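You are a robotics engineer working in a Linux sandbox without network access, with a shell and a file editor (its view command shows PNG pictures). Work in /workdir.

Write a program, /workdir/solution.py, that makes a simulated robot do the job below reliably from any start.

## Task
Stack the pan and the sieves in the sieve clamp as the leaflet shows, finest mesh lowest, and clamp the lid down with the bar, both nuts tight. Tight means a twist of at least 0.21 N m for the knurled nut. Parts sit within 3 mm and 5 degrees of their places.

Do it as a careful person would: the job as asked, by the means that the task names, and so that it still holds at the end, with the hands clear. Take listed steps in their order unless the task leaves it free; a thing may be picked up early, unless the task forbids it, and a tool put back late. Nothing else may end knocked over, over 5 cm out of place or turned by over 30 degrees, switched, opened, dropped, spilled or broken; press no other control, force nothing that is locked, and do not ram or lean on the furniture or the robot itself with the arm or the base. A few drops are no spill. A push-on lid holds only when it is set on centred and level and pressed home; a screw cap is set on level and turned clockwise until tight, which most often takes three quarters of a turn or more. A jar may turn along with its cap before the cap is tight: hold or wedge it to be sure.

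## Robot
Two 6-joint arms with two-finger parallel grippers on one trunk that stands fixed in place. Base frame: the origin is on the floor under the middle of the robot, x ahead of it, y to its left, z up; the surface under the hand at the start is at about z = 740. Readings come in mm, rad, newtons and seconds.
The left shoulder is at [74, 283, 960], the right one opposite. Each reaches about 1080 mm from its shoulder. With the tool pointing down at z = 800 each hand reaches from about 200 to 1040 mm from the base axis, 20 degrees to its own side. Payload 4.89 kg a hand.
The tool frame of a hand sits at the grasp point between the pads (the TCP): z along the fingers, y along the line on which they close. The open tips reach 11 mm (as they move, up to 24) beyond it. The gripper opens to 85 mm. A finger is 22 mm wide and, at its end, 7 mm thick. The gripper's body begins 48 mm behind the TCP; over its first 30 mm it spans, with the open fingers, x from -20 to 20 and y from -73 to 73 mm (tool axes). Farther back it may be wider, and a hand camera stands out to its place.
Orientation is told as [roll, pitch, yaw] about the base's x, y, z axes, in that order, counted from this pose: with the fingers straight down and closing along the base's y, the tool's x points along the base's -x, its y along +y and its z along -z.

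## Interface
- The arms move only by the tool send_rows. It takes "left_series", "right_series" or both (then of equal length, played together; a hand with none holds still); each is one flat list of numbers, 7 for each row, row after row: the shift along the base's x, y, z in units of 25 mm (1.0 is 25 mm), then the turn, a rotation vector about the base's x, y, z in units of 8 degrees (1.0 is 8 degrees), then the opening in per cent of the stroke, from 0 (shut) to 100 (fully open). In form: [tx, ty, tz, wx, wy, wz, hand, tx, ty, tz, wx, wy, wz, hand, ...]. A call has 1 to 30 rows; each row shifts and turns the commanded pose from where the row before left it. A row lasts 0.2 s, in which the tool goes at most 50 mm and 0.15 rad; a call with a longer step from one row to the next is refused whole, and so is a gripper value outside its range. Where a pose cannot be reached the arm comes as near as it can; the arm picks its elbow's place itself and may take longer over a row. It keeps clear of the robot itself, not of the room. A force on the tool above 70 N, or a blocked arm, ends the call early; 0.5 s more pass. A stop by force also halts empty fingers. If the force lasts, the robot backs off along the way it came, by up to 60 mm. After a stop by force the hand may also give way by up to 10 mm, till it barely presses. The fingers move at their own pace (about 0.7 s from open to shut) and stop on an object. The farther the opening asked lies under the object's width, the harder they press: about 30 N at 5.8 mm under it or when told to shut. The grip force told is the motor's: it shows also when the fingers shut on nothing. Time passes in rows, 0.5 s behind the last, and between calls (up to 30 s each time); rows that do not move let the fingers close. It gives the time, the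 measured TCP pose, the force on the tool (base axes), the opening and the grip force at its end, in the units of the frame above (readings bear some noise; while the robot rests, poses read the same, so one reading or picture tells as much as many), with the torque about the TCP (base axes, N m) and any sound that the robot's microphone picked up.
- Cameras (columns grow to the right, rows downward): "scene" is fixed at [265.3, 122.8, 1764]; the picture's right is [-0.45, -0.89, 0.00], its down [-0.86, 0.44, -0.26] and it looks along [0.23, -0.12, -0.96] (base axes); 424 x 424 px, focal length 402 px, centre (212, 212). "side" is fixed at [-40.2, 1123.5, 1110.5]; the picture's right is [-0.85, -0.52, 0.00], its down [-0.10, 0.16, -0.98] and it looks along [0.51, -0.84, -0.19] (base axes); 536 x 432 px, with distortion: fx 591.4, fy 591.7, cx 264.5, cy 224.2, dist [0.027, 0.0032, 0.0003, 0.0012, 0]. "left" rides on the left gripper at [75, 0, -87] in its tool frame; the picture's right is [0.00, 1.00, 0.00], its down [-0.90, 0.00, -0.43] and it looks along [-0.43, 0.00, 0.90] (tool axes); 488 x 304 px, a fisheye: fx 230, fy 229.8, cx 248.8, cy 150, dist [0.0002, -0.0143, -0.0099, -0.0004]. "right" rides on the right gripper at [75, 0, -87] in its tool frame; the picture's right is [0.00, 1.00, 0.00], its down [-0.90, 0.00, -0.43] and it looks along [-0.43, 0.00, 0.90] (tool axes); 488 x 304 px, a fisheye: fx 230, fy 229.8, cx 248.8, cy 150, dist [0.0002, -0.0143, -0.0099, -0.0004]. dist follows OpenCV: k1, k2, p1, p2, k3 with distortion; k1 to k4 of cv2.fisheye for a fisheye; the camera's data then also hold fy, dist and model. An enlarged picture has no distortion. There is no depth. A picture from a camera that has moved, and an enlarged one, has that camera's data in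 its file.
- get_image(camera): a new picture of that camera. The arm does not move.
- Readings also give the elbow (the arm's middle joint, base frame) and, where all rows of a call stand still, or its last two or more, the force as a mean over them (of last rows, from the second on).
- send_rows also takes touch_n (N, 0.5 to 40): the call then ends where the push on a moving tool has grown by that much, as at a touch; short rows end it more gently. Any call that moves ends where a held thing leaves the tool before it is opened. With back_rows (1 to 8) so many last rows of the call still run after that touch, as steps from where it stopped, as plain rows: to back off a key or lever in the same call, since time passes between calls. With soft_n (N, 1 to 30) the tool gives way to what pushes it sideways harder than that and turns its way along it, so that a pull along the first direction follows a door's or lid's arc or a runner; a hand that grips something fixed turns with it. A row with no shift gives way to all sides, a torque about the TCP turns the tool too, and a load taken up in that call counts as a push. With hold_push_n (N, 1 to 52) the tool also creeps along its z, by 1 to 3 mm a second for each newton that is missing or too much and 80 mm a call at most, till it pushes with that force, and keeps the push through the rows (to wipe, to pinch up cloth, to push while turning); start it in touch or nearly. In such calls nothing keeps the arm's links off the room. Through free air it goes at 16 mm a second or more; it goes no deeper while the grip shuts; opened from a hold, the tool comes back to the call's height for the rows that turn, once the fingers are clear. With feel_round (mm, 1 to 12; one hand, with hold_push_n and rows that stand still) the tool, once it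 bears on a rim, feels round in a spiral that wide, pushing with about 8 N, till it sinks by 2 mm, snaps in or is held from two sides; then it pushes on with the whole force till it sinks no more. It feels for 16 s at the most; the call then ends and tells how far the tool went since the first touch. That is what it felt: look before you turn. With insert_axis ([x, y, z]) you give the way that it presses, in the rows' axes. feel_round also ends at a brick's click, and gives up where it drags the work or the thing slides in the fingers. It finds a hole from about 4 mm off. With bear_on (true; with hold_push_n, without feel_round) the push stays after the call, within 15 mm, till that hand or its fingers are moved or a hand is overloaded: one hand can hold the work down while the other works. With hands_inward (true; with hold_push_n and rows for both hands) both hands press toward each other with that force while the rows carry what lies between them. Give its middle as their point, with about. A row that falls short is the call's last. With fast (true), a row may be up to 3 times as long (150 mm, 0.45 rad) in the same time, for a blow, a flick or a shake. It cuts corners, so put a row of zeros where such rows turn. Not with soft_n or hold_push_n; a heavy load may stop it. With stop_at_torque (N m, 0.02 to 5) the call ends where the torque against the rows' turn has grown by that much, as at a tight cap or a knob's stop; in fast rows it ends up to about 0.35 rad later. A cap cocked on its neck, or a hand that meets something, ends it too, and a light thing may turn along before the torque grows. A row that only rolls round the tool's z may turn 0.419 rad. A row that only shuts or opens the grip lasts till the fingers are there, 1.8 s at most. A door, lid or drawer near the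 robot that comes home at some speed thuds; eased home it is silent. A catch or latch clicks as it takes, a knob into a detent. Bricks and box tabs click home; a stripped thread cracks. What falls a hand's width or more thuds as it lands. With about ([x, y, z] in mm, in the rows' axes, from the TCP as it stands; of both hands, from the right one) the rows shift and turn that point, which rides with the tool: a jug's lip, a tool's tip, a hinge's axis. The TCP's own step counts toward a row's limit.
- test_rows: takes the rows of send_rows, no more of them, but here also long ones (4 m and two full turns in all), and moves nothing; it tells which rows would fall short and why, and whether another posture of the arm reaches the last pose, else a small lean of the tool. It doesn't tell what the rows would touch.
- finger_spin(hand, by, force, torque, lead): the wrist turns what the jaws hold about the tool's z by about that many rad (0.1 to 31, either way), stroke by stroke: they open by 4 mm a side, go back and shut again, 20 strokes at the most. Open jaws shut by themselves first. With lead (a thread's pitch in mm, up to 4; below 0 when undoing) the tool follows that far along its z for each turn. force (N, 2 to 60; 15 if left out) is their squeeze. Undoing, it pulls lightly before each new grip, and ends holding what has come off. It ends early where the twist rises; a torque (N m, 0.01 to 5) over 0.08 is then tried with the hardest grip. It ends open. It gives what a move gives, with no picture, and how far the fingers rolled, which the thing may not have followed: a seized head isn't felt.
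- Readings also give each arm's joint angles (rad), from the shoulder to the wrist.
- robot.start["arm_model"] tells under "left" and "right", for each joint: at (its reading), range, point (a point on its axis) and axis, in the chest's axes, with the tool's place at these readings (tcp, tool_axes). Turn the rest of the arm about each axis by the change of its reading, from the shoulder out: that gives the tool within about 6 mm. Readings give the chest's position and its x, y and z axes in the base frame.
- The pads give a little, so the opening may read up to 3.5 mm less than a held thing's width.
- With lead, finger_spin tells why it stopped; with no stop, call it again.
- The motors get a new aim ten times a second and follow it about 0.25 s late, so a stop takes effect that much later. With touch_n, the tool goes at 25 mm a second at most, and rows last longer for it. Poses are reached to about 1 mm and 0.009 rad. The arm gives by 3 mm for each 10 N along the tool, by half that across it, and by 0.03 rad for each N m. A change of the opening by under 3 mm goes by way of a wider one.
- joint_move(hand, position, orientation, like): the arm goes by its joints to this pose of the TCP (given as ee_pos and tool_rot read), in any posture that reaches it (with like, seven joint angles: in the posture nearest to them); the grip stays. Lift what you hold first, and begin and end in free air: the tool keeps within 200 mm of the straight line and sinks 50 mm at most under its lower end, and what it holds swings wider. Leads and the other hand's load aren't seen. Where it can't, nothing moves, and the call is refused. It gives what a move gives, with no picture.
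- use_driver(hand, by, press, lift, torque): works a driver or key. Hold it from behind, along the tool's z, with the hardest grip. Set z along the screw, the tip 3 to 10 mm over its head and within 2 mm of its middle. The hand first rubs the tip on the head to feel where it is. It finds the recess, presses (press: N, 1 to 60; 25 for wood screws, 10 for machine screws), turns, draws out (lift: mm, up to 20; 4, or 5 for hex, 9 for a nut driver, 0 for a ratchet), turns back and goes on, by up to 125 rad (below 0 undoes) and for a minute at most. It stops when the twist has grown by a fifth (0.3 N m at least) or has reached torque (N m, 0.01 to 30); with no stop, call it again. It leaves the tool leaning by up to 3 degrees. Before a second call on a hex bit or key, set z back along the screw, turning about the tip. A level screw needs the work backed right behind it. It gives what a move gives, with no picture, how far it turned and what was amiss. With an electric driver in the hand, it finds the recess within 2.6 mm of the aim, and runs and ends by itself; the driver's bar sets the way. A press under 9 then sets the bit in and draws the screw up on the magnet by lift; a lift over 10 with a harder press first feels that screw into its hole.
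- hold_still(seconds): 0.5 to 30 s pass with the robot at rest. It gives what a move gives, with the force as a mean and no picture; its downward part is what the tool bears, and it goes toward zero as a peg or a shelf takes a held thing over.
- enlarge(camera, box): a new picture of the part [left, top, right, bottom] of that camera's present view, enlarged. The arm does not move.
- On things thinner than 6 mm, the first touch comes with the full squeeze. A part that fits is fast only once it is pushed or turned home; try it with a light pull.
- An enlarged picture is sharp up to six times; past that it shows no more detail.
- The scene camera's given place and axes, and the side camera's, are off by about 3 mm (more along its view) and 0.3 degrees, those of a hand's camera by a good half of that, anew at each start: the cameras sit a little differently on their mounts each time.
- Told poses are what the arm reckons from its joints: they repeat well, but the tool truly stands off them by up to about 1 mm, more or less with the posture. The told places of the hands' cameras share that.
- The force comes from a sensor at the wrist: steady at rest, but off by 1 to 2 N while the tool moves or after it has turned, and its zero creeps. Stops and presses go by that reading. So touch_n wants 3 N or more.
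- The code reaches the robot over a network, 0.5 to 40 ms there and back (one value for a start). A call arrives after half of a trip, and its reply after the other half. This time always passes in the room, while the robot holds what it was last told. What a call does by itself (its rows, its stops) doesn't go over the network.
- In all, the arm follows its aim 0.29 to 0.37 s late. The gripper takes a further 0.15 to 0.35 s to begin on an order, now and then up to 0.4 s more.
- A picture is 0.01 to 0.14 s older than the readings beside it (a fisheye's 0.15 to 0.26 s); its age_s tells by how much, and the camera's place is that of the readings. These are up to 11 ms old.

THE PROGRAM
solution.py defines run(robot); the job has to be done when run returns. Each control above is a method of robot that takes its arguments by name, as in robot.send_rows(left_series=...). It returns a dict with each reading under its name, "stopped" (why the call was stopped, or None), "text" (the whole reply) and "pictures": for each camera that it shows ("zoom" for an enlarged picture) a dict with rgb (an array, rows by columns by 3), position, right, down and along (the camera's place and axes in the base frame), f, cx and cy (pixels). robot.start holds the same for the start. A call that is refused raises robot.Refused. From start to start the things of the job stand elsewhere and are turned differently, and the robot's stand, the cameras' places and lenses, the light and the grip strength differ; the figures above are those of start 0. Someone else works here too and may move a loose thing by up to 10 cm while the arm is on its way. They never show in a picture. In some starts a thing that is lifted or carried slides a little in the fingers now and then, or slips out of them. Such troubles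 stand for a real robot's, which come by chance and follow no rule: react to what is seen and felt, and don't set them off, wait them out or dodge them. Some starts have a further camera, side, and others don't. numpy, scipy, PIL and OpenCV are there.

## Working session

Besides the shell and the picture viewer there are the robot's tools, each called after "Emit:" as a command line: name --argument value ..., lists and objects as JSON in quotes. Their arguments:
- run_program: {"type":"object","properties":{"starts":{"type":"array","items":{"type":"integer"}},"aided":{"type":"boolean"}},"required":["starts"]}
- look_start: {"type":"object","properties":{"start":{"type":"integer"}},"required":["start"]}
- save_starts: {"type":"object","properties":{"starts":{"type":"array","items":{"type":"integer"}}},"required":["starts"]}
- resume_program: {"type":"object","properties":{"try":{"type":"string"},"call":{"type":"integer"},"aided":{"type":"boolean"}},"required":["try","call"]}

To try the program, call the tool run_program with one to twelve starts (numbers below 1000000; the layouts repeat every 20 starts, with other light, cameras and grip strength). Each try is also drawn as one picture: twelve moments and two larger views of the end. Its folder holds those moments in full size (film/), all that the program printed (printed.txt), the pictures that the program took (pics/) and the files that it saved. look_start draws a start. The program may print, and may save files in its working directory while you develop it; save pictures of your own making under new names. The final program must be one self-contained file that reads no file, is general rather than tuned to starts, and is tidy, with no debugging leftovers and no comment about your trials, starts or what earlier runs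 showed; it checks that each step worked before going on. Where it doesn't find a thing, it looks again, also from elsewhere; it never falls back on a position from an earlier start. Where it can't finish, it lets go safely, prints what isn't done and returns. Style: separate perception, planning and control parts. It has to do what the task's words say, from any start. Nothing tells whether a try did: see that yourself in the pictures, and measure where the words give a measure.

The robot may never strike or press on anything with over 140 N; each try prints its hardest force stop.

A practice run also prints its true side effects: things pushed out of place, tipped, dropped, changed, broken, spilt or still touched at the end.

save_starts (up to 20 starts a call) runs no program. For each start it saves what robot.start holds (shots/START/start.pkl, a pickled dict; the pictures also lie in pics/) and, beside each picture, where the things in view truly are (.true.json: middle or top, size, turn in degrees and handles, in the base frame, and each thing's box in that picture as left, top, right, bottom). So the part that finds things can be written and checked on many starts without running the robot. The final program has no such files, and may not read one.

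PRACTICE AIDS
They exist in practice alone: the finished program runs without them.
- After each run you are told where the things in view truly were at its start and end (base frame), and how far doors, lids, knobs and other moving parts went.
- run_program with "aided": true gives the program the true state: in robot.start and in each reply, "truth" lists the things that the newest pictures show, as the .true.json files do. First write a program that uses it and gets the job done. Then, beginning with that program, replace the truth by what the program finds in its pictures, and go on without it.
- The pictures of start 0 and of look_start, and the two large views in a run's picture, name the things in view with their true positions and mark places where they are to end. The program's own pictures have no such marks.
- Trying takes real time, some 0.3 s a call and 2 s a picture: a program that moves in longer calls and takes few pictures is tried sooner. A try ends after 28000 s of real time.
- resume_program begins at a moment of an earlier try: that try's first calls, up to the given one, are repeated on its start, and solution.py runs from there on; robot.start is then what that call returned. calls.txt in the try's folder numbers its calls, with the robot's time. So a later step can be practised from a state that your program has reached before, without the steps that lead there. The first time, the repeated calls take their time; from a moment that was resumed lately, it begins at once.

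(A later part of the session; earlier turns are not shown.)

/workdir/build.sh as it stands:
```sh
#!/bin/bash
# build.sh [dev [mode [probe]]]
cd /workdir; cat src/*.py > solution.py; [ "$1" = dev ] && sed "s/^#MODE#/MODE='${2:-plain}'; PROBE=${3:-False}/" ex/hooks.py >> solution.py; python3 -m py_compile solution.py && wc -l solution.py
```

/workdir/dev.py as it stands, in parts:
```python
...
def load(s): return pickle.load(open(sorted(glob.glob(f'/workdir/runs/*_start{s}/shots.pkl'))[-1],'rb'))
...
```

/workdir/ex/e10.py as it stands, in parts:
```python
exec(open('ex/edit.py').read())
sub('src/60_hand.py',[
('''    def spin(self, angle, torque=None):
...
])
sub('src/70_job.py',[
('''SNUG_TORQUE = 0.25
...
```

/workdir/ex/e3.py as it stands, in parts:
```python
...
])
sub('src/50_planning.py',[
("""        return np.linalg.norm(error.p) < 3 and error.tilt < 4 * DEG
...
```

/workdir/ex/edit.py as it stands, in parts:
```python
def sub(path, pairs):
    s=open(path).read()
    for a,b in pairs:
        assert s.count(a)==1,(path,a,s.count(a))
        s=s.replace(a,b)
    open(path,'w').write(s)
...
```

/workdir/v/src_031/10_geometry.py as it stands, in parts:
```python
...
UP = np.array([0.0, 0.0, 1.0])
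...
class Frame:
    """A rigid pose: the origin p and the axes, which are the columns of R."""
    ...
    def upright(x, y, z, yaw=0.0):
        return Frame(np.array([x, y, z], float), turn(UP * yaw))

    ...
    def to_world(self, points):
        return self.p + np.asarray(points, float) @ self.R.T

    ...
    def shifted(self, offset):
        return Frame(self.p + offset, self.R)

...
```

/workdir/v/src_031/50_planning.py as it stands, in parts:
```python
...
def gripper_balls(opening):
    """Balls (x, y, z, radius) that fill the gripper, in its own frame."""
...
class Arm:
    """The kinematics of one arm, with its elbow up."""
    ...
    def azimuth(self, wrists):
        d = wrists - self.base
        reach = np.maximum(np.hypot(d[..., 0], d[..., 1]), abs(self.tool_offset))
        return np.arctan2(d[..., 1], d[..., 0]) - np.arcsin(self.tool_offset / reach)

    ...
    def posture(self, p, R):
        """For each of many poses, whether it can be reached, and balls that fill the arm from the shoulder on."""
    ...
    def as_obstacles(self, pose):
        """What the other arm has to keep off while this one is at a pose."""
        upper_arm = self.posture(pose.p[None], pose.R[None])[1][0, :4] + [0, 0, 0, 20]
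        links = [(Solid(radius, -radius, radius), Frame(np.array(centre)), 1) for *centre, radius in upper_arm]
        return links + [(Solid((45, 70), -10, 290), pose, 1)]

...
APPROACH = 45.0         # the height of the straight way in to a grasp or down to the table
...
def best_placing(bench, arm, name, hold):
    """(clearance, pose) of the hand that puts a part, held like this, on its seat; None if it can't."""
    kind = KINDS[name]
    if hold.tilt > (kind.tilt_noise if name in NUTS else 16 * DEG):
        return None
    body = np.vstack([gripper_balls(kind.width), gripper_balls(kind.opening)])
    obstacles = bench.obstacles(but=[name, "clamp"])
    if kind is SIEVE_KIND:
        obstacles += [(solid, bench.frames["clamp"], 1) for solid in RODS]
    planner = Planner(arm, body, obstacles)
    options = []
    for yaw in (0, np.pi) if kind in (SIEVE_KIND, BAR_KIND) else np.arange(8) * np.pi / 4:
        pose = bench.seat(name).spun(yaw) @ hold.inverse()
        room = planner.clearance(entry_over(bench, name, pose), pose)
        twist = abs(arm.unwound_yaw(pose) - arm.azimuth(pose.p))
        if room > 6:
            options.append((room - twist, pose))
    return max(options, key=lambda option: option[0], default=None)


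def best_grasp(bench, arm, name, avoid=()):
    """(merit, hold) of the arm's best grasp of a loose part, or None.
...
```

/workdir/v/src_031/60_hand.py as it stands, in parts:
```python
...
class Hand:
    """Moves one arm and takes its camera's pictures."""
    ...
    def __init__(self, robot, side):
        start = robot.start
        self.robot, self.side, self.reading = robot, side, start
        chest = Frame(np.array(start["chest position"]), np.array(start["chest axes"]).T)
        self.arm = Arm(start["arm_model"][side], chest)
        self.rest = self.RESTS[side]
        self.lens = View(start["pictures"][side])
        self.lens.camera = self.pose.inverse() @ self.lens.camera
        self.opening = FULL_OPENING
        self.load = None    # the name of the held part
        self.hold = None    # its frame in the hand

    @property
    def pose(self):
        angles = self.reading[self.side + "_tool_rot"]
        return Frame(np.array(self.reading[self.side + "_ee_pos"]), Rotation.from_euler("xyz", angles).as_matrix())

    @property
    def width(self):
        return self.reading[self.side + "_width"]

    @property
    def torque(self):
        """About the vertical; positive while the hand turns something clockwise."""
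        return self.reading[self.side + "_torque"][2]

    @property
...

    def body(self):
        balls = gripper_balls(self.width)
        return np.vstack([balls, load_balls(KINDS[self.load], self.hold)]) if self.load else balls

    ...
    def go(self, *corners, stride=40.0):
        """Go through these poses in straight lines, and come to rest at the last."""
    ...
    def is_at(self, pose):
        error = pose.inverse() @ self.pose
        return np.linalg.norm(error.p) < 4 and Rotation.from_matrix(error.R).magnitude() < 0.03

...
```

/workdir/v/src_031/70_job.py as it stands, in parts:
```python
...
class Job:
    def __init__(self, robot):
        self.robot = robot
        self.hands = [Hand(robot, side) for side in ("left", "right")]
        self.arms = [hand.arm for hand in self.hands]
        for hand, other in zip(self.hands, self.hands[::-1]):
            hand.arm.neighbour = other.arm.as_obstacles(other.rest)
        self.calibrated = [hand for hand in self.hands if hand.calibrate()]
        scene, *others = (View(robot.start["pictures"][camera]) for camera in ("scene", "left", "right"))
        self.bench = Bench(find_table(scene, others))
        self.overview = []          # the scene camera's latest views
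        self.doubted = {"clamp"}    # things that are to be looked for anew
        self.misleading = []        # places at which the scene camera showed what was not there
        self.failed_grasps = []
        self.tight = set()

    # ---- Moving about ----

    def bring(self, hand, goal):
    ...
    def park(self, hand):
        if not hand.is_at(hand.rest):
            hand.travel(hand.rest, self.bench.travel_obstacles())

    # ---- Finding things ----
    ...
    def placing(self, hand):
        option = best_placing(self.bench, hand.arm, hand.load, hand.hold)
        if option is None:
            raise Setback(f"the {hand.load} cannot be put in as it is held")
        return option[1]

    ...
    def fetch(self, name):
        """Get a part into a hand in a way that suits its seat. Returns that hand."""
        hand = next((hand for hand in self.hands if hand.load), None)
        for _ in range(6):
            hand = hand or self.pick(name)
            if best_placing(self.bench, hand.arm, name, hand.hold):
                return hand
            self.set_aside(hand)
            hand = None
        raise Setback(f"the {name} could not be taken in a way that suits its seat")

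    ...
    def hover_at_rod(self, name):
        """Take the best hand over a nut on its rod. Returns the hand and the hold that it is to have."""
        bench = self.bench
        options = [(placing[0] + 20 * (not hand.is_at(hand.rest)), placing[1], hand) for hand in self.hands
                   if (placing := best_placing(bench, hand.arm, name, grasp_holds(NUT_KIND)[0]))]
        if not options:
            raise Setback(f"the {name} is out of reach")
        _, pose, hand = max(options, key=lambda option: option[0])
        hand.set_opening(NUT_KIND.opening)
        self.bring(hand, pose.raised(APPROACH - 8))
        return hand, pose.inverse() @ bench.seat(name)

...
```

```bash
cd /workdir; cat > ex/a2.py <<'EOF'
import glob,pickle
for f in sorted(glob.glob('src/*.py')): exec(open(f).read())
st=pickle.load(open('shots/5/start.pkl','rb'))
chest=Frame(np.array(st["chest position"]), np.array(st["chest axes"]).T)
arms={s:Arm(st['arm_model'][s],chest) for s in('left','right')}
print({k:(np.round(v,1) if not isinstance(v,list) else v) for k,v in vars(arms['left']).items()})
out=pickle.load(open('runs/032_start225/reach.pkl','rb'))
rest={s:arms[s].posture(Hand.RESTS[s].p[None],Hand.RESTS[s].R[None])[1][0] for s in arms}
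print(np.round(rest['left'])); print(np.round(rest['right']))
rows=[]
for side,x,y,z,c,t in out:
    a=arms[side]; o=rest['right' if side=='left' else 'left']; best=(1e9,)
    for zz in {z,max(z,900)}:
        P=Frame.upright(x,y,zz,a.azimuth(np.array([x,y,zz+0.]))); B=a.posture(P.p[None],P.R[None])[1][0]
        g=gripper_balls(40); B=np.vstack([B,np.column_stack([P.to_world(g[:,:3]),g[:,3]])])
        D=np.linalg.norm(B[:,None,:3]-o[None,:,:3],axis=2)-B[:,None,3]-o[None,:,3]
        i,j=np.unravel_index(D.argmin(),D.shape); best=min(best,(D.min(),i,j,zz,D[:4].min()))
    rows.append((round(best[0]),side,x,y,z,int(best[1]),int(best[2]),round(best[4]),'X' if 'other arm' in t else ''))
for r in sorted(rows)[:60]: print(r)
EOF
python3 ex/a2.py
```

```text
{'base': array([ 60.1, 419.9, 960.2]), 'shoulder_offset': np.float64(-138.0), 'forearm_offset': np.float64(-7.0), 'tool_offset': np.float64(-134.0), 'upper': np.float64(425.0), 'fore': np.float64(391.9), 'wrist': np.float64(100.0), 'tool': np.float64(242.1), 'neighbour': []}
[[ 184.  358.  960.   65.]
 [ 136.  262. 1051.   65.]
 [  86.  164. 1144.   65.]
 [  39.   68. 1235.   65.]
 [ -53.  178. 1221.   45.]
 [ -28.  229. 1207.   45.]
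 [  -2.  280. 1193.   45.]
 [  24.  331. 1179.   45.]
 [  49.  382. 1165.   45.]
 [  75.  433. 1151.   45.]
 [ -83.  129. 1235.   62.]
 [  83.  472. 1142.   45.]
 [ 148.  439. 1142.   45.]
 [ 199.  397. 1142.   48.]
 [ 225.  451. 1142.   45.]
 [ 250.  500. 1154.   48.]]
[[  60. -282.  960.   65.]
 [ -31. -282. 1067.   65.]
 [-125. -282. 1177.   65.]
 [-216. -282. 1284.   65.]
 [-161. -413. 1262.   45.]
 [-106. -413. 1241.   45.]
 [ -51. -413. 1220.   45.]
 [   4. -413. 1199.   45.]
 [  59. -413. 1177.   45.]
 [ 113. -413. 1156.   45.]
 [-216. -418. 1284.   62.]
 [ 150. -423. 1142.   45.]
 [ 150. -350. 1142.   45.]
 [ 135. -286. 1142.   48.]
 [ 195. -286. 1142.   45.]
 [ 250. -286. 1154.   48.]]
(14, 'left', 280, -180, 765, 15, 15, 396, '')
(18, 'right', 280, 240, 765, 47, 0, 104, 'X')
(21, 'left', 280, -180, 960, 19, 15, 414, '')
(22, 'right', 340, 300, 765, 3, 3, 22, 'X')
(25, 'right', 400, 360, 960, 3, 3, 25, 'X')
(29, 'right', 280, 180, 960, 48, 1, 171, '')
(37, 'right', 400, 300, 765, 3, 3, 37, 'X')
(42, 'right', 280, 180, 765, 13, 2, 147, '')
(42, 'right', 340, 300, 960, 47, 0, 62, '')
(43, 'left', 340, -180, 765, 15, 15, 388, '')
(47, 'right', 280, -480, 960, 3, 3, 47, '')
(48, 'left', 460, -360, 765, 13, 15, 211, '')
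(48, 'right', 340, 240, 765, 3, 3, 48, '')
(49, 'left', 340, -180, 960, 19, 15, 404, '')
(52, 'right', 460, 360, 765, 3, 3, 52, 'X')
(54, 'left', 400, -240, 765, 14, 15, 324, '')
(54, 'right', 460, 360, 960, 3, 3, 54, 'X')
(55, 'right', 400, 300, 960, 3, 3, 55, '')
(56, 'left', 460, -360, 960, 13, 15, 209, '')
(56, 'right', 400, 240, 765, 3, 3, 56, '')
(56, 'right', 400, 420, 765, 13, 0, 57, 'X')
(57, 'right', 460, 300, 765, 3, 3, 57, 'X')
(58, 'right', 460, 300, 960, 3, 3, 58, '')
(62, 'left', 400, -240, 960, 14, 15, 340, '')
(63, 'left', 460, -300, 765, 13, 15, 259, '')
(66, 'right', 280, 120, 960, 48, 1, 215, '')
(67, 'right', 340, 240, 960, 47, 0, 108, '')
(69, 'left', 460, -300, 960, 13, 15, 267, '')
(71, 'right', 460, 240, 765, 3, 3, 71, '')
(73, 'left', 280, -120, 765, 15, 15, 430, '')
(74, 'right', 280, 120, 765, 13, 2, 188, '')
(75, 'right', 520, 300, 960, 3, 3, 75, '')
(76, 'right', 520, 300, 765, 3, 3, 76, '')
(77, 'right', 340, 180, 765, 3, 3, 77, '')
(79, 'left', 280, -120, 960, 19, 15, 445, '')
(82, 'right', 400, 180, 765, 3, 3, 82, '')
(84, 'right', 280, 60, 960, 13, 3, 244, '')
(85, 'right', 340, 180, 960, 48, 1, 152, '')
(88, 'left', 400, -180, 765, 15, 15, 366, '')
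(89, 'right', 460, 240, 960, 3, 3, 89, '')
(90, 'right', 520, 240, 765, 3, 3, 90, '')
(92, 'right', 460, 180, 765, 3, 3, 92, '')
(92, 'right', 520, 240, 960, 3, 3, 92, '')
(93, 'left', 340, -120, 765, 15, 15, 421, '')
(93, 'left', 460, -240, 765, 13, 15, 305, '')
(94, 'left', 400, -180, 960, 19, 15, 386, '')
(96, 'right', 400, 240, 960, 3, 3, 96, '')
(99, 'left', 340, -120, 960, 19, 15, 433, '')
(99, 'left', 460, -240, 960, 13, 15, 318, '')
(99, 'right', 520, 360, 765, 3, 2, 99, 'X')
(103, 'left', 520, -360, 765, 13, 15, 199, '')
(103, 'right', 280, 60, 765, 13, 3, 224, '')
(106, 'right', 280, -420, 960, 3, 3, 106, '')
(107, 'right', 340, 120, 765, 3, 3, 107, '')
(108, 'right', 520, 180, 765, 3, 3, 108, '')
(108, 'right', 580, 240, 960, 3, 3, 108, '')
(109, 'right', 400, 120, 765, 3, 3, 109, '')
(109, 'right', 580, 240, 765, 3, 3, 109, '')
(110, 'right', 280, 0, 960, 13, 3, 266, '')
(111, 'left', 520, -300, 765, 13, 15, 243, '')
```

```bash
cd /workdir; cat > ex/e11.py <<'EOF'
exec(open('ex/edit.py').read())
sub('src/50_planning.py',[
('''        upper_arm = self.posture(pose.p[None], pose.R[None])[1][0, :4] + [0, 0, 0, 20]
''','''        upper_arm = self.posture(pose.p[None], pose.R[None])[1][0, :4]
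        upper_arm[:, 3] += (20, 20, 80, 80)     # the robot keeps its elbows well apart
'''),
])
sub('src/60_hand.py',[
('''        self.hold = None    # its frame in the hand
''','''        self.hold = None    # its frame in the hand
        self.mishaps = 0    # the setbacks that it has had since a part was last taken up
'''),
('''    def body(self):
''','''    @property
    def favour(self):
        """Its merit beside the other hand: it is better for being out already, and worse for each mishap."""
        return 8 * (not self.is_at(self.rest)) - 40 * self.mishaps

    def body(self):
'''),
])
sub('src/70_job.py',[
('''        options = []
        for hand in self.hands:
            grasp = best_grasp(self.bench, hand.arm, name, self.failed_grasps)
            if grasp:
                options.append((grasp[0] + 8 * (not hand.is_at(hand.rest)), hand, grasp[1]))
''','''        options = [(grasp[0] + hand.favour, hand, grasp[1]) for hand in self.hands
                   if (grasp := best_grasp(self.bench, hand.arm, name, self.failed_grasps))]
'''),
('''        self.failed_grasps = []
        hand.go(hand.pose.shifted(UP * APPROACH), stride=12)
''','''        self.failed_grasps = []
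        for each in self.hands:
            each.mishaps = 0
        hand.go(hand.pose.shifted(UP * APPROACH), stride=12)
'''),
('''(placing[0] + 20 * (not hand.is_at(hand.rest)), placing[1], hand)''','''(placing[0] + hand.favour, placing[1], hand)'''),
('''            if not hand.is_at(hand.rest):
                if not hand.load and''','''            if not hand.is_at(hand.rest):
                hand.mishaps += 1
                if not hand.load and'''),
])
EOF
python3 ex/e11.py; ./build.sh; head -30 ex/p2.py; echo ----; cat ex/p4.py; nproc
```

```text
1779 solution.py
exec(open('ex/p1.py').read().split("if __name__")[0])
from multiprocessing import Pool
cv2.setNumThreads(1)
D=pickle.load(open('shots/6/start.pkl','rb')); A=arms(D)
def one(s):
    S=load(s); T=truth(s-100); t0=time.time()
    tb=find_table(View(S[4]),[View(S[i]) for i in (1,3)]); B=Bench(tb); B.leaflet=find_leaflet(View(S[4]),tb)
    for n in KINDS:
        t=T[names.get(n,n)]; z=t['foot_top_z'][0] if not t['tilt'] else t['centre'][2]-t['size'][2]/2
        B.frames[n]=Frame.upright(*t['centre'][:2],z+KINDS[n].height,wrap(t['yaw']*DEG+(n in TRAYS)*np.pi/2,np.pi))
    out=[]
    for n in PARTS:
        r=[g for a in A.values() if (g:=best_grasp(B,a,n))]
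        if r:
            m,h=max(r,key=lambda g:g[0]); out.append(f'{m:.0f}'+('s' if abs(h.p[2]-grasp_holds(KINDS[n])[0].p[2])>1 else '')+('L' if h.tilt>.05 else ''))
        else: out.append('---')
        B.frames.pop(n); B.stacked.append(n)
    return f'{s} '+' '.join(f'{o:>5}' for o in out)+' t %.1f'%(time.time()-t0)
print('\n'.join(Pool(2).map(one,range(100,120))))
----
exec(open('ex/p1.py').read().split("if __name__")[0])
from multiprocessing import Pool
cv2.setNumThreads(1)
D=pickle.load(open('shots/6/start.pkl','rb')); A=arms(D); AR=list(A.values())
NOM={'pan':(27,-220),'purple sieve':(137,215),'blue sieve':(-80,327),'green sieve':(27,-115-100),'yellow sieve':(27,215),'orange sieve':(137,327),'red sieve':(-80,215),'lid':(27,327),'bar':(-92,-280),'first nut':(110,-330),'second nut':(110,-230)}
def layout(seed):
    r=np.random.default_rng(seed)
    tb=Frame.upright(r.choice([620,668,720]),r.choice([48,0,-52,-100,-150]),740); B=Bench(tb)
    B.leaflet=tb@Frame(np.array([r.uniform(195,218),r.uniform(-30,85),2]),LEAFLET_LEAN)
    for n,y in zip(TRAYS,(280,-285)): B.frames[n]=tb@Frame.upright(r.uniform(-10,28),y+r.uniform(-20,30),11,r.uniform(-.08,.08)*(r.random()<.4))
    def gap(n,f,rims):
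        pts=f.to_world(np.vstack([KINDS[n].shape.edges(UP*1e4)[0],[[0,0,-3]]])); g=[]
        for m,fr in B.frames.items():
            if m in TRAYS:
                g+=[s.distance(fr.to_local(np.c_[pts[:,:2],np.full(len(pts),748.)])).min()+rims for s in TRAY.solids[1:]]
            else: g+=[s.distance(fr.to_local(pts)).min() for s in KINDS[m].shape.solids]
        loc=B.leaflet.p; d=pts-loc
        g.append(Solid((100,215),-1e3,1e3,x=100).distance(d).min())
        g.append(-Solid(TABLE_HALF[:2],-1e3,1e3).distance(tb.to_local(pts)).max()-40)
        return min(g)
    while True:
        f=tb@Frame.upright(r.uniform(-190,110),r.uniform(-70,60),18,r.uniform(-np.pi/2,np.pi/2))
        if f.p[0]>520 and gap('clamp',f,15)>20: B.frames['clamp']=f; break
    for n in r.permutation(PARTS):
        n=str(n)
        while True:
            p=tb.to_world([*NOM[n],0])+heading(r.uniform(0,7))*320*r.random()**.6
            f=Frame.upright(p[0],p[1],B.ground(p)+KINDS[n].height,r.uniform(-np.pi/2,np.pi/2))
            if 330<p[0]<1030 and -530<p[1]<430 and gap(n,f,19)>20: B.frames[n]=f; break
    return B
def sim(seed):
    B=layout(seed); out=[]; t0=time.time(); fail=None
    for n in PARTS:
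        kind=KINDS[n]
        for k in range(5):
            if not any(viewpoint(B,a,B.frames[n].p) for a in AR): fail=n+':noview'; break
            r=[(g,h) for h,a in A.items() if (g:=best_grasp(B,a,n))]
            if not r:
                d=next((d for a in AR if (d:=best_drag(B,a,n,AR))),None)
                if not d: fail=n+':nograsp'; break
                B.frames[n]=B.frames[n].shifted(d[1]); out.append(n[:3]+':drag'); continue
            (m,hold),h=max(r,key=lambda g:g[0][0]); a=A[h]; g=B.frames[n]@hold.inverse()
            v=viewpoint(B,a,B.frames[n].p)
            if v and not Planner(a,gripper_balls(85),B.travel_obstacles()).route(Hand.RESTS[h],v): out.append(n+':R-V')
            if not Planner(a,gripper_balls(kind.opening),B.travel_obstacles()).route(v or Hand.RESTS[h],approach_to(g)): out.append(n+':V-G')
            old=B.frames.pop(n)
            pl=best_placing(B,a,n,hold)
            rest=None if pl else resting_pose(B,a,n,hold,AR)
            if not pl and rest is None: fail=n+':norest'; B.frames[n]=old; break
            goal=entry_over(B,n,pl[1]) if pl else rest.shifted(UP*45)
            if pl and n=='bar': goal=goal.shifted(goal.R[:,1]*32*np.sign(goal.R[:,1]@(a.base-goal.p)))
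            if not Planner(a,np.vstack([gripper_balls(kind.width),load_balls(kind,hold)]),B.travel_obstacles()).route(g.shifted(UP*45),goal): out.append(n+':G-P')
            if pl: break
            B.frames[n]=rest@hold; out.append(n[:3]+':relay')
        else: fail=n+':loop'
        if fail: 
            fail+=f" at {B.frames[n].p.round()} tb {B.table.p[:2]} clamp {B.frames['clamp'].p[:2].round()} yaw {B.frames['clamp'].yaw/DEG:.0f}"; break
        B.stacked.append(n)
    return seed,fail,out,time.time()-t0
if __name__=='__main__':
    a,b=map(int,sys.argv[1:3]); nf=0
    for seed,fail,out,t in Pool(2).imap_unordered(sim,range(a,b)):
        odd=[o for o in out if not o.endswith((':relay',':drag'))]
        if fail or odd: print(seed,'FAIL' if fail else '',fail,' '.join(out),f'{t:.0f}s',flush=True); nf+=bool(fail)
    print('fails',nf,'of',b-a)
2
```

```bash
cd /workdir; python3 - <<'EOF'
exec(open('ex/edit.py').read())
sub('src/70_job.py',[('''            if best_placing(self.bench, hand.arm, name, hand.hold):
                return hand
''','''            if hand.mishaps < 2 and best_placing(self.bench, hand.arm, name, hand.hold):
                return hand
''')])
EOF
./build.sh; head -12 ex/p1.py; time python3 ex/p2.py; time timeout 500 python3 ex/p4.py 0 80
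```

```text
1779 solution.py
exec(open('dev.py').read())
names={'pan':'sieve pan','lid':'sieve lid','bar':'clamp bar','first nut':'nut1','second nut':'nut2','clamp':'sieve clamp','first tray':'sieve tray','second tray':'sieve clamp tray'}
def arms(D):
    chest=Frame(np.array(D['chest position']),np.array(D['chest axes']).T)
    A={h:Arm(D['arm_model'][h],chest) for h in ('left','right')}
    if hasattr(Arm,'as_obstacles'):
        A['left'].neighbour=A['right'].as_obstacles(Hand.RESTS['right']); A['right'].neighbour=A['left'].as_obstacles(Hand.RESTS['left'])
    return A
if __name__=='__main__':
  D=pickle.load(open('shots/6/start.pkl','rb')); A=arms(D)
  for h,a in A.items():
    print(vars(a)); T=toolframe(D,h); ok,b=a.posture(T.p[None],T.R[None]); print(ok,b[0,6],D[h+'_elbow'])
100   103   103   76s   102   106   78s   106   106   106   106   105 t 13.9
101   104   104   103   103   106   106   106   106  -12s   106  -12s t 10.9
102   103    36    99   103   105   1sL   106   106   ---   106   106 t 9.9
103   103   103    99   103   105   105   106   106   64s  -14s   106 t 12.3
104   103   104    80   104   105   105   106   106   63s   106   106 t 13.9
105   103   102   102   103    94    88   106   106   67s   105   106 t 10.4
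106   104   104    96   104   105   105   106   106   106 -31sL  -11s t 8.2
107   102    94   103   104   105    96   104   106   61s   102   105 t 10.6
108   102   102    99   104    91   105    87   106   63s   105    84 t 10.1
109   103   76s    92   103   105   81s   104   106    76   106   106 t 9.9
110   104    93    98   103   106   106   105   106 -30sL    36   102 t 10.6
111   103    89    98   103   105   106   104   106    93 -26sL   106 t 11.0
112   103   103   104   104   85s   105   103   106   105   105   106 t 11.4
113   102   103    99   103    87   106   106   106   106    78   106 t 9.7
114   103   103    99   104   105   105   104   106    76   106   62s t 10.5
115   102   104   103   104   84s  81sL   105   106   105  -14s    84 t 8.3
116    81   102    99   103   105   106   106   106   106   106   106 t 10.1
117   102   102   103   76s   105    89   104    82    76    75   106 t 10.2
118   103   103   103    89   105   105   106   106   102   106    98 t 9.6
119   103   102   103   104   100    98   106   106    79   106   105 t 11.9
44 FAIL first nut:loop at [629.  32. 757.] tb [720.  48.] clamp [800.  46.] yaw -55 pan:relay fir:relay fir:relay fir:relay fir:relay fir:relay 20s
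45 FAIL first nut:loop at [599. -38. 757.] tb [720. -52.] clamp [782. -28.] yaw 5 fir:relay fir:relay fir:relay fir:relay fir:relay 18s
Still running in the background as job /tmp/bash_jobs.1000/0c04179f169b (pid 10831).
real	1m57.681s
user	3m26.307s
sys	0m2.326s
```

```bash
cd /workdir; cat /tmp/bash_jobs.1000/0c04179f169b/stdout | tail -8; cat /tmp/bash_jobs.1000/0c04179f169b/rc 2>/dev/null; grep -n "mishaps" src/*.py
```

```text
114   103   103    99   104   105   105   104   106    76   106   62s t 10.5
115   102   104   103   104   84s  81sL   105   106   105  -14s    84 t 8.3
116    81   102    99   103   105   106   106   106   106   106   106 t 10.1
117   102   102   103   76s   105    89   104    82    76    75   106 t 10.2
118   103   103   103    89   105   105   106   106   102   106    98 t 9.6
119   103   102   103   104   100    98   106   106    79   106   105 t 11.9
44 FAIL first nut:loop at [629.  32. 757.] tb [720.  48.] clamp [800.  46.] yaw -55 pan:relay fir:relay fir:relay fir:relay fir:relay fir:relay 20s
45 FAIL first nut:loop at [599. -38. 757.] tb [720. -52.] clamp [782. -28.] yaw 5 fir:relay fir:relay fir:relay fir:relay fir:relay 18s
124
src/60_hand.py:26:        self.mishaps = 0    # the setbacks that it has had since a part was last taken up
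src/60_hand.py:53:        return 8 * (not self.is_at(self.rest)) - 40 * self.mishaps
src/70_job.py:208:            each.mishaps = 0
src/70_job.py:327:            if hand.mishaps < 2 and best_placing(self.bench, hand.arm, name, hand.hold):
src/70_job.py:411:                hand.mishaps += 1
```

```bash
cd /workdir; ./build.sh dev plain; rm -rf v/src_033; cp -r src v/src_033
```

```text
1925 solution.py
```

Emit:
run_program --starts '[225,233,234,235,236,237,238,239,240,241,242,243]'

```text
start 225: the program ran to its end; ended at 1169 s after 376 calls; force stops 0; side effects: none; picture: runs/033_start225/film.png
truly, at the start (base frame, mm): sieve clamp middle [781.0, -70.0, 843.0], turned -9.0 degrees; sieve pan middle [614.0, -67.0, 754.0], turned -62.0 degrees; purple sieve middle [816.0, 97.0, 754.0], turned 156.0 degrees; blue sieve middle [686.0, 356.0, 758.0], turned 171.0 degrees; green sieve middle [841.0, -295.0, 758.0], turned -134.0 degrees; yellow sieve middle [656.0, 222.0, 758.0], turned 16.0 degrees; orange sieve middle [873.0, 375.0, 758.0], turned -52.0 degrees; red sieve middle [529.0, 63.0, 754.0], turned 47.0 degrees; sieve lid middle [492.0, 194.0, 757.0], turned 10.0 degrees; clamp bar middle [912.0, -404.0, 756.0], turned -160.0 degrees; knurled nut middle [678.0, -352.0, 752.0], turned 123.0 degrees; knurled nut middle [683.0, -408.0, 752.0], turned -8.0 degrees; sieve tray middle [746.0, 306.0, 745.0], turned -90.0 degrees; sieve clamp tray middle [731.0, -324.0, 746.0], turned -83.0 degrees
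truly, at the end (base frame, mm): sieve clamp middle [781.0, -70.0, 843.0], turned -9.0 degrees; sieve pan middle [782.0, -70.0, 772.0], turned -9.0 degrees; purple sieve middle [782.0, -70.0, 794.0], turned 171.0 degrees; blue sieve middle [782.0, -71.0, 816.0], turned 172.0 degrees; green sieve middle [781.0, -70.0, 838.0], turned 172.0 degrees; yellow sieve middle [781.0, -71.0, 860.0], turned -9.0 degrees; orange sieve middle [781.0, -72.0, 882.0], turned -9.0 degrees; red sieve middle [781.0, -71.0, 904.0], turned -9.0 degrees; sieve lid middle [781.0, -72.0, 929.0], turned -2.0 degrees; clamp bar middle [781.0, -71.0, 927.0], turned 171.0 degrees; knurled nut middle [843.0, -80.0, 941.0], turned 165.0 degrees; knurled nut middle [720.0, -61.0, 941.0], turned -41.0 degrees
90 tilt 0.2 F[1.0, -0.4, -0.3] w 40.0 t 1169.2   err [ 1.3 -0.6 -0.8]
Done.
END real 1865 cpu 135
                                                                                                                                                                                                                                                                                                                                                                                                                                                                                                                                                                                                                                                                                                                                                                                                                                                                                                                                                                                                                                                                                                                                                                                                                                                                                                                                                                                                                                                                                                                                                                       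                                                                                                                                                                                                                                                                                                                                                                                                                                                                                                                                                                                                                                                                                                                                                                                                                                                                                                                         .

start 233: the program ran to its end; ended at 969 s after 305 calls; force stops 0; side effects: none; picture: runs/033_start233/film.png
truly, at the start (base frame, mm): sieve clamp middle [558.0, -55.0, 843.0], turned 121.0 degrees; sieve pan middle [760.0, -254.0, 758.0], turned 21.0 degrees; purple sieve middle [767.0, 35.0, 754.0], turned -19.0 degrees; blue sieve middle [585.0, 320.0, 758.0], turned -93.0 degrees; green sieve middle [779.0, -415.0, 758.0], turned -20.0 degrees; yellow sieve middle [613.0, 422.0, 756.0], turned 169.0 degrees; orange sieve middle [458.0, 146.0, 754.0], turned 27.0 degrees; red sieve middle [776.0, -92.0, 754.0], turned -50.0 degrees; sieve lid middle [693.0, 315.0, 761.0], turned -93.0 degrees; clamp bar middle [684.0, -335.0, 750.0], turned 178.0 degrees; knurled nut middle [671.0, -437.0, 752.0], turned 80.0 degrees; knurled nut middle [626.0, -388.0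, 752.0], turned 95.0 degrees; sieve tray middle [690.0, 259.0, 745.0], turned -93.0 degrees; sieve clamp tray middle [697.0, -333.0, 746.0], turned -90.0 degrees
truly, at the end (base frame, mm): sieve clamp middle [558.0, -55.0, 843.0], turned 122.0 degrees; sieve pan middle [558.0, -55.0, 772.0], turned -58.0 degrees; purple sieve middle [559.0, -55.0, 794.0], turned -58.0 degrees; blue sieve middle [558.0, -55.0, 816.0], turned -59.0 degrees; green sieve middle [558.0, -55.0, 838.0], turned 121.0 degrees; yellow sieve middle [558.0, -55.0, 860.0], turned 121.0 degrees; orange sieve middle [559.0, -55.0, 882.0], turned -60.0 degrees; red sieve middle [558.0, -56.0, 904.0], turned -59.0 degrees; sieve lid middle [559.0, -55.0, 929.0], turned -105.0 degrees; clamp bar middle [557.0, -55.0, 927.0], turned 122.0 degrees; knurled nut middle [591.0, -108.0, 941.0], turned -138.0 degrees; knurled nut middle [526.0, -2.0, 941.0], turned 56.0 degrees
w 90 tilt 0.2 F[1.0, -0.2, 0.3] w 40.4 t 969.2   err [-1.1  0.3  0. ]
Done.
END real 1523 cpu 100
                                                                                                                                                                                                                                                                                                                                                                                                                                                                                                                                                                                                                                                                                                                                                                                                                                                                                                                                                                                                                                                                                                                                                                                                                                                                                                                                                                                             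                                                                                                                                                                                                                                                                                                                                                                                                                                                                                                                                                                                                                                                                                                                                                                                                                                                                                                                                                                                                                                                                                                   .

start 234: the program ran to its end; ended at 1117 s after 349 calls; force stops 0; side effects: none; picture: runs/033_start234/film.png
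truly, at the start (base frame, mm): sieve clamp middle [580.0, -98.0, 843.0], turned -143.0 degrees; sieve pan middle [772.0, -134.0, 754.0], turned -102.0 degrees; purple sieve middle [586.0, 55.0, 754.0], turned 179.0 degrees; blue sieve middle [573.0, 304.0, 758.0], turned -92.0 degrees; green sieve middle [742.0, 4.0, 754.0], turned 176.0 degrees; yellow sieve middle [680.0, 162.0, 758.0], turned 129.0 degrees; orange sieve middle [788.0, 297.0, 758.0], turned -92.0 degrees; red sieve middle [569.0, 192.0, 758.0], turned -92.0 degrees; sieve lid middle [681.0, 300.0, 761.0], turned -92.0 degrees; clamp bar middle [531.0, -289.0, 757.0], turned -94.0 degrees; knurled nut middle [638.0, -384.0, 752.0], turned 139.0 degrees; knurled nut middle [645.0, -440.0, 753.0], turned -31.0 degrees; sieve clamp tray middle [695.0, -330.0, 746.0], turned -90.0 degrees; sieve tray middle [679.0, 244.0, 745.0], turned -92.0 degrees; sieve stack leaflet middle [976.0, 36.0, 873.0], turned -89.0 degrees
truly, at the end (base frame, mm): sieve clamp middle [580.0, -98.0, 843.0], turned -143.0 degrees; sieve pan middle [580.0, -98.0, 772.0], turned -144.0 degrees; purple sieve middle [581.0, -99.0, 794.0], turned -144.0 degrees; blue sieve middle [581.0, -98.0, 816.0], turned -145.0 degrees; green sieve middle [580.0, -97.0, 838.0], turned -144.0 degrees; yellow sieve middle [581.0, -98.0, 860.0], turned 37.0 degrees; orange sieve middle [581.0, -98.0, 882.0], turned -144.0 degrees; red sieve middle [580.0, -98.0, 904.0], turned -144.0 degrees; sieve lid middle [581.0, -98.0, 929.0], turned -145.0 degrees; clamp bar middle [580.0, -98.0, 927.0], turned 37.0 degrees; knurled nut middle [630.0, -61.0, 941.0], turned -169.0 degrees; knurled nut middle [530.0, -135.0, 941.0], turned -67.0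 degrees
w 90 tilt 0.3 F[0.4, 1.0, 0.6] w 40.0 t 1117.1   err [-0.3 -0.8 -0.4]
Done.
END real 1865 cpu 123
                                                                                                                                                                                                                                                                                                                                                                                                                                                                                                                                                                                                                                                                                                                                                                                                                                                                                                                                                                                                                                                                                                                                                                                                                                                                                                                                                                                                                                                                                                                                                                                                                                                                                                                                                                                                                                                                                                                                                                                                                                                                                                                                                                                                                                                                                                                                                                                     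                                                                                                           .

start 235: the program ran to its end; ended at 1039 s after 335 calls; force stops 0; side effects: none; picture: runs/033_start235/film.png
truly, at the start (base frame, mm): sieve clamp middle [775.0, -137.0, 843.0], turned 73.0 degrees; sieve pan middle [667.0, -347.0, 758.0], turned -54.0 degrees; purple sieve middle [803.0, 64.0, 758.0], turned -90.0 degrees; blue sieve middle [538.0, -134.0, 754.0], turned 10.0 degrees; green sieve middle [799.0, -419.0, 758.0], turned -143.0 degrees; yellow sieve middle [581.0, 201.0, 758.0], turned -28.0 degrees; orange sieve middle [803.0, 176.0, 758.0], turned -90.0 degrees; red sieve middle [661.0, 47.0, 758.0], turned -86.0 degrees; sieve lid middle [695.0, 176.0, 761.0], turned -90.0 degrees; clamp bar middle [412.0, -167.0, 746.0], turned 125.0 degrees; knurled nut middle [512.0, -475.0, 750.0], turned -84.0 degrees; knurled nut middle [625.0, -528.0, 752.0], turned -110.0 degrees; sieve tray middle [695.0, 120.0, 745.0], turned -90.0 degrees; sieve clamp tray middle [689.0, -426.0, 746.0], turned -90.0 degrees
truly, at the end (base frame, mm): sieve clamp middle [775.0, -137.0, 843.0], turned 73.0 degrees; sieve pan middle [775.0, -137.0, 772.0], turned -108.0 degrees; purple sieve middle [775.0, -137.0, 794.0], turned -109.0 degrees; blue sieve middle [776.0, -136.0, 816.0], turned 72.0 degrees; green sieve middle [776.0, -136.0, 838.0], turned -108.0 degrees; yellow sieve middle [776.0, -136.0, 860.0], turned -108.0 degrees; orange sieve middle [775.0, -137.0, 882.0], turned -108.0 degrees; red sieve middle [775.0, -137.0, 904.0], turned -108.0 degrees; sieve lid middle [776.0, -137.0, 929.0], turned -107.0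 degrees; clamp bar middle [775.0, -136.0, 927.0], turned -107.0 degrees; knurled nut middle [794.0, -77.0, 941.0], turned -40.0 degrees; knurled nut middle [757.0, -196.0, 941.0], turned -162.0 degrees
 90 tilt 0.2 F[1.8, 0.4, -0.2] w 40.1 t 1039.0   err [-0.2  0.8  0. ]
Done.
END real 1597 cpu 117
                                                                                                                                                                                                                                                                                                                                                                                                                                                                                                                                                                                                                                                                                                                                                                                                                                                                                                                                                                                                                                                                                                                                                                                                                                                                                                                                                                                                                                                                                                                                                                                                                                                                                                                                                                                                                                                                                                                                                                                                                                                                                                                                                                                   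                                                                                                                                                                                                                                                                                                             .

start 236: the program ran to its end; ended at 1004 s after 310 calls; force stops 0; side effects: none; picture: runs/033_start236/film.png
truly, at the start (base frame, mm): sieve clamp middle [684.0, -178.0, 843.0], turned -95.0 degrees; sieve pan middle [785.0, -408.0, 758.0], turned -7.0 degrees; purple sieve middle [772.0, 48.0, 758.0], turned 150.0 degrees; blue sieve middle [781.0, 272.0, 754.0], turned -112.0 degrees; green sieve middle [623.0, -474.0, 758.0], turned 93.0 degrees; yellow sieve middle [562.0, 76.0, 758.0], turned -139.0 degrees; orange sieve middle [891.0, 166.0, 756.0], turned -23.0 degrees; red sieve middle [546.0, -146.0, 754.0], turned 124.0 degrees; sieve lid middle [690.0, 172.0, 761.0], turned -94.0 degrees; clamp bar middle [454.0, -386.0, 753.0], turned -38.0 degrees; knurled nut middle [794.0, -241.0, 748.0], turned -82.0 degrees; knurled nut middle [695.0, -510.0, 752.0], turned 15.0 degrees; sieve clamp tray middle [658.0, -436.0, 746.0], turned -92.0 degrees; sieve tray middle [686.0, 116.0, 745.0], turned -94.0 degrees
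truly, at the end (base frame, mm): sieve clamp middle [684.0, -178.0, 843.0], turned -95.0 degrees; sieve pan middle [685.0, -178.0, 772.0], turned -95.0 degrees; purple sieve middle [685.0, -178.0, 794.0], turned 86.0 degrees; blue sieve middle [685.0, -178.0, 816.0], turned -96.0 degrees; green sieve middle [685.0, -178.0, 838.0], turned 86.0 degrees; yellow sieve middle [684.0, -178.0, 860.0], turned -96.0 degrees; orange sieve middle [685.0, -178.0, 882.0], turned -94.0 degrees; red sieve middle [685.0, -178.0, 904.0], turned 86.0 degrees; sieve lid middle [685.0, -178.0, 929.0], turned -100.0 degrees; clamp bar middle [685.0, -178.0, 927.0], turned 85.0 degrees; knurled nut middle [690.0, -116.0, 941.0], turned -30.0 degrees; knurled nut middle [678.0, -240.0, 941.0], turned -22.0 degrees
90 tilt 0.2 F[1.5, -0.6, -0.1] w 40.5 t 1004.1   err [ 0.6  0.  -0.4]
Done.
END real 1563 cpu 100
                                                                                                                                                                                                                                                                                                                                                                                                                                                                                                                                                                                                                                                                                                                                                                                                                                                                                                                                                                                                                                                                                                                                                                                                                                                                                                                                                                                                                                                                                                                                                        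                                                                                                                                                                                                                                                                                                                                                                                                                                                                                                                                                                                                                                                                                                                                                                                                                                                                                                                                        .

start 237: the program ran to its end; ended at 1012 s after 330 calls; force stops 0; side effects: none; picture: runs/033_start237/film.png
truly, at the start (base frame, mm): sieve clamp middle [665.0, -80.0, 843.0], turned 13.0 degrees; sieve pan middle [471.0, -122.0, 754.0], turned -75.0 degrees; purple sieve middle [735.0, 199.0, 758.0], turned -67.0 degrees; blue sieve middle [479.0, 21.0, 754.0], turned -85.0 degrees; green sieve middle [759.0, -411.0, 758.0], turned 29.0 degrees; yellow sieve middle [727.0, 71.0, 756.0], turned 32.0 degrees; orange sieve middle [740.0, 308.0, 758.0], turned -176.0 degrees; red sieve middle [520.0, 174.0, 758.0], turned -90.0 degrees; sieve lid middle [527.0, 279.0, 761.0], turned 135.0 degrees; clamp bar middle [505.0, -357.0, 759.0], turned 28.0 degrees; knurled nut middle [792.0, -245.0, 752.0], turned 85.0 degrees; knurled nut middle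 [367.0, -259.0, 748.0], turned -89.0 degrees; sieve tray middle [628.0, 230.0, 745.0], turned -90.0 degrees; sieve clamp tray middle [642.0, -327.0, 746.0], turned -93.0 degrees
truly, at the end (base frame, mm): sieve clamp middle [665.0, -80.0, 843.0], turned 13.0 degrees; sieve pan middle [665.0, -80.0, 772.0], turned 12.0 degrees; purple sieve middle [666.0, -79.0, 794.0], turned -166.0 degrees; blue sieve middle [666.0, -80.0, 816.0], turned -168.0 degrees; green sieve middle [666.0, -80.0, 838.0], turned 13.0 degrees; yellow sieve middle [666.0, -80.0, 860.0], turned 13.0 degrees; orange sieve middle [666.0, -80.0, 882.0], turned -167.0 degrees; red sieve middle [665.0, -80.0, 904.0], turned 14.0 degrees; sieve lid middle [666.0, -80.0, 929.0], turned 103.0 degrees; clamp bar middle [665.0, -81.0, 927.0], turned 13.0 degrees; knurled nut middle [725.0, -66.0, 941.0], turned 103.0 degrees; knurled nut middle [604.0, -94.0, 941.0], turned -159.0 degrees; sieve clamp tray middle [642.0, -327.0, 746.0], turned -93.0 degrees
aw 90 tilt 0.3 F[-0.5, -1.6, 1.0] w 40.3 t 1011.8   err [0.3 0.7 0.9]
Done.
END real 1603 cpu 113
                                                                                                                                                                                                                                                                                                                                                                                                                                                                                                                                                                                                                                                                                                                                                                                                                                                                                                                                                                                                                                                                                                                                                                                                                                                                                                          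                                                                                                                                                                                                                                                                                                                                                                                                                                                                                                                                                                                                                                                                                                                                                                                                                                                                                                                                                                                                                                                                                                                                                                                      .

start 238: the program ran to its end; ended at 944 s after 303 calls; force stops 0; side effects: none; picture: runs/033_start238/film.png
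truly, at the start (base frame, mm): sieve clamp middle [721.0, -39.0, 843.0], turned 45.0 degrees; sieve pan middle [748.0, -379.0, 758.0], turned -57.0 degrees; purple sieve middle [785.0, 181.0, 758.0], turned -95.0 degrees; blue sieve middle [603.0, 171.0, 758.0], turned 130.0 degrees; green sieve middle [782.0, -251.0, 758.0], turned -15.0 degrees; yellow sieve middle [532.0, -17.0, 754.0], turned -60.0 degrees; orange sieve middle [803.0, 276.0, 758.0], turned -90.0 degrees; red sieve middle [408.0, 107.0, 754.0], turned 135.0 degrees; sieve lid middle [695.0, 276.0, 761.0], turned -90.0 degrees; clamp bar middle [551.0, -234.0, 758.0], turned 91.0 degrees; knurled nut middle [653.0, -350.0, 752.0], turned 76.0 degrees; knurled nut middle [956.0, -331.0, 748.0], turned 16.0 degrees; sieve tray middle [695.0, 220.0, 745.0], turned -90.0 degrees; sieve clamp tray middle [673.0, -333.0, 746.0], turned -91.0 degrees
truly, at the end (base frame, mm): sieve clamp middle [721.0, -39.0, 843.0], turned 45.0 degrees; sieve pan middle [721.0, -39.0, 772.0], turned 44.0 degrees; purple sieve middle [721.0, -39.0, 794.0], turned -137.0 degrees; blue sieve middle [722.0, -39.0, 816.0], turned 46.0 degrees; green sieve middle [721.0, -40.0, 838.0], turned 44.0 degrees; yellow sieve middle [722.0, -40.0, 860.0], turned -137.0 degrees; orange sieve middle [722.0, -40.0, 882.0], turned -134.0 degrees; red sieve middle [722.0, -40.0, 904.0], turned 46.0 degrees; sieve lid middle [722.0, -39.0, 929.0], turned -136.0 degrees; clamp bar middle [721.0, -40.0, 927.0], turned -135.0 degrees; knurled nut middle [677.0, -83.0, 941.0], turned 41.0 degrees; knurled nut middle [765.0, 4.0, 941.0], turned 145.0 degrees
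yaw 90 tilt 0.2 F[-0.1, -0.7, 0.8] w 40.3 t 944.2   err [0.3 0.2 1. ]
Done.
END real 1464 cpu 100
                                                                                                                                                                                                                                                                                                                                                                                                                                                                                                                                                                                                                                                                                                                                                                                                                                                                                                                                                                                                                                                                                                                                                                                                                                                                                                                                                                                                                                                                                                                                                                                                                                                                                                                                                                                                                                                                                                                                                                                                                                                                                                                                                                                                                                                                                                                                                                                              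                                                                                                  .

start 239: the program ran to its end; ended at 964 s after 309 calls; force stops 0; side effects: none; picture: runs/033_start239/film.png
truly, at the start (base frame, mm): sieve clamp middle [669.0, -33.0, 843.0], turned -127.0 degrees; sieve pan middle [695.0, -274.0, 758.0], turned -90.0 degrees; purple sieve middle [818.0, 28.0, 754.0], turned -179.0 degrees; blue sieve middle [567.0, 284.0, 758.0], turned 119.0 degrees; green sieve middle [803.0, -274.0, 758.0], turned -90.0 degrees; yellow sieve middle [649.0, 154.0, 758.0], turned -107.0 degrees; orange sieve middle [775.0, 154.0, 758.0], turned 31.0 degrees; red sieve middle [498.0, 19.0, 754.0], turned 28.0 degrees; sieve lid middle [681.0, 287.0, 761.0], turned -98.0 degrees; clamp bar middle [566.0, -296.0, 759.0], turned 12.0 degrees; knurled nut middle [458.0, -223.0, 748.0], turned 92.0 degrees; knurled nut middle [625.0, -172.0, 748.0], turned -73.0 degrees; sieve tray middle [673.0, 232.0, 745.0], turned -98.0 degrees; sieve clamp tray middle [695.0, -330.0, 746.0], turned -90.0 degrees
truly, at the end (base frame, mm): sieve clamp middle [669.0, -33.0, 843.0], turned -127.0 degrees; sieve pan middle [668.0, -33.0, 772.0], turned -127.0 degrees; purple sieve middle [669.0, -33.0, 794.0], turned -127.0 degrees; blue sieve middle [669.0, -33.0, 816.0], turned -127.0 degrees; green sieve middle [669.0, -33.0, 838.0], turned -127.0 degrees; yellow sieve middle [669.0, -33.0, 860.0], turned -126.0 degrees; orange sieve middle [669.0, -33.0, 882.0], turned 52.0 degrees; red sieve middle [669.0, -33.0, 904.0], turned 52.0 degrees; sieve lid middle [669.0, -34.0, 929.0], turned -135.0 degrees; clamp bar middle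 [669.0, -33.0, 927.0], turned 53.0 degrees; knurled nut middle [706.0, 16.0, 941.0], turned 145.0 degrees; knurled nut middle [631.0, -82.0, 941.0], turned 122.0 degrees
-90 tilt 0.0 F[1.1, -1.2, -3.0] w 39.9 t 964.2   err [-0.5  0.5 -0.6]
Done.
END real 1552 cpu 106
                                                                                                                                                                                                                                                                                                                                                                                                                                                                                                                                                                                                                                                                                                                                                                                                                                                                                                                                                                                                                                                                                                                                                                                                                                                                                                                                                                                                                                                                                                                                                                                                                                                                                                                                                                                                                                                                                                                                                                                                                                                                                                                                                                                                                   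                                                                                                                                                                                                                                                                             .

start 240: the program ran to its end; ended at 1095 s after 341 calls; force stops 0; side effects: none; picture: runs/033_start240/film.png
truly, at the start (base frame, mm): sieve clamp middle [544.0, 64.0, 843.0], turned 77.0 degrees; sieve pan middle [645.0, -146.0, 758.0], turned 95.0 degrees; purple sieve middle [763.0, 249.0, 758.0], turned -92.0 degrees; blue sieve middle [531.0, 230.0, 758.0], turned -149.0 degrees; green sieve middle [769.0, -184.0, 758.0], turned -9.0 degrees; yellow sieve middle [655.0, 253.0, 758.0], turned -92.0 degrees; orange sieve middle [536.0, 387.0, 758.0], turned -6.0 degrees; red sieve middle [703.0, 79.0, 754.0], turned 107.0 degrees; sieve lid middle [661.0, 381.0, 761.0], turned 111.0 degrees; clamp bar middle [455.0, -200.0, 753.0], turned -171.0 degrees; knurled nut middle [622.0, -241.0, 752.0], turned -103.0 degrees; knurled nut middle [624.0, -302.0, 752.0], turned -47.0 degrees; sieve tray middle [658.0, 309.0, 745.0], turned -92.0 degrees; sieve clamp tray middle [663.0, -211.0, 746.0], turned -84.0 degrees
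truly, at the end (base frame, mm): sieve clamp middle [544.0, 64.0, 843.0], turned 77.0 degrees; sieve pan middle [544.0, 64.0, 772.0], turned 77.0 degrees; purple sieve middle [544.0, 64.0, 794.0], turned -104.0 degrees; blue sieve middle [545.0, 65.0, 816.0], turned 78.0 degrees; green sieve middle [545.0, 65.0, 838.0], turned -102.0 degrees; yellow sieve middle [545.0, 64.0, 860.0], turned -103.0 degrees; orange sieve middle [544.0, 63.0, 882.0], turned 76.0 degrees; red sieve middle [544.0, 64.0, 904.0], turned 79.0 degrees; sieve lid middle [545.0, 63.0, 929.0], turned 98.0 degrees; clamp bar middle [545.0, 63.0, 927.0], turned 78.0 degrees; knurled nut middle [558.0, 124.0, 941.0], turned -47.0 degrees; knurled nut middle [531.0, 3.0, 941.0], turned -110.0 degrees; sieve clamp tray middle [663.0, -211.0, 746.0], turned -84.0 degrees
90 tilt 0.1 F[-0.4, 0.1, -0.2] w 40.4 t 1094.8   err [ 0.4 -0.1  0. ]
Done.
END real 1704 cpu 114
                                                                                                                                                                                                                                                                                                                                                                                                                                                                                                                                                                                                                                                                                                                                                                                                                                                                                                                                                                                                                                                                                                                                                                                                                                                                                                                                                                                                                                                                                                          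                                                                                                                                                                                                                                                                                                                                                                                                                                                                                                                                                                                                                                                                                                                                                                                                                                                                                                                                                                                      .

start 241: the program ran to its end; ended at 1119 s after 359 calls; force stops 0; side effects: none; picture: runs/033_start241/film.png
truly, at the start (base frame, mm): sieve clamp middle [536.0, -152.0, 843.0], turned -30.0 degrees; sieve pan middle [741.0, -110.0, 754.0], turned -18.0 degrees; purple sieve middle [862.0, -60.0, 754.0], turned 168.0 degrees; blue sieve middle [545.0, 264.0, 756.0], turned 66.0 degrees; green sieve middle [749.0, -328.0, 758.0], turned -117.0 degrees; yellow sieve middle [669.0, 135.0, 758.0], turned 179.0 degrees; orange sieve middle [819.0, 147.0, 758.0], turned 32.0 degrees; red sieve middle [517.0, 104.0, 754.0], turned -159.0 degrees; sieve lid middle [624.0, -4.0, 757.0], turned -177.0 degrees; clamp bar middle [838.0, -521.0, 753.0], turned 10.0 degrees; knurled nut middle [841.0, -365.0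, 752.0], turned 177.0 degrees; knurled nut middle [921.0, -453.0, 751.0], turned 58.0 degrees; sieve clamp tray middle [745.0, -380.0, 746.0], turned -90.0 degrees; sieve tray middle [745.0, 170.0, 745.0], turned -90.0 degrees
truly, at the end (base frame, mm): sieve clamp middle [536.0, -152.0, 843.0], turned -31.0 degrees; sieve pan middle [536.0, -152.0, 772.0], turned -30.0 degrees; purple sieve middle [536.0, -152.0, 794.0], turned 149.0 degrees; blue sieve middle [536.0, -152.0, 816.0], turned -31.0 degrees; green sieve middle [536.0, -152.0, 838.0], turned -31.0 degrees; yellow sieve middle [536.0, -152.0, 860.0], turned 150.0 degrees; orange sieve middle [535.0, -153.0, 882.0], turned -32.0 degrees; red sieve middle [535.0, -153.0, 904.0], turned 145.0 degrees; sieve lid middle [536.0, -153.0, 929.0], turned 152.0 degrees; clamp bar middle [536.0, -152.0, 927.0], turned -30.0 degrees; knurled nut middle [589.0, -183.0, 941.0], turned 127.0 degrees; knurled nut middle [483.0, -120.0, 941.0], turned 46.0 degrees
yaw 90 tilt 0.2 F[1.2, 1.3, -0.2] w 40.1 t 1118.9   err [0.3 1.8 0.8]
Done.
END real 1666 cpu 129
                                                                                                                                                                                                                                                                                                                                                                                                                                                                                                                                                                                                                                                                                                                                                                                                                                                                                                                                                                                                                                                                                                                                                                                                                                                                                                                  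                                                                                                                                                                                                                                                                                                                                                                                                                                                                                                                                                                                                                                                                                                                                                                                                                                                                                                                                                                                                                                                                                                                                                                              .

start 242: the program ran to its end; ended at 1138 s after 354 calls; force stops 0; side effects: none; picture: runs/033_start242/film.png
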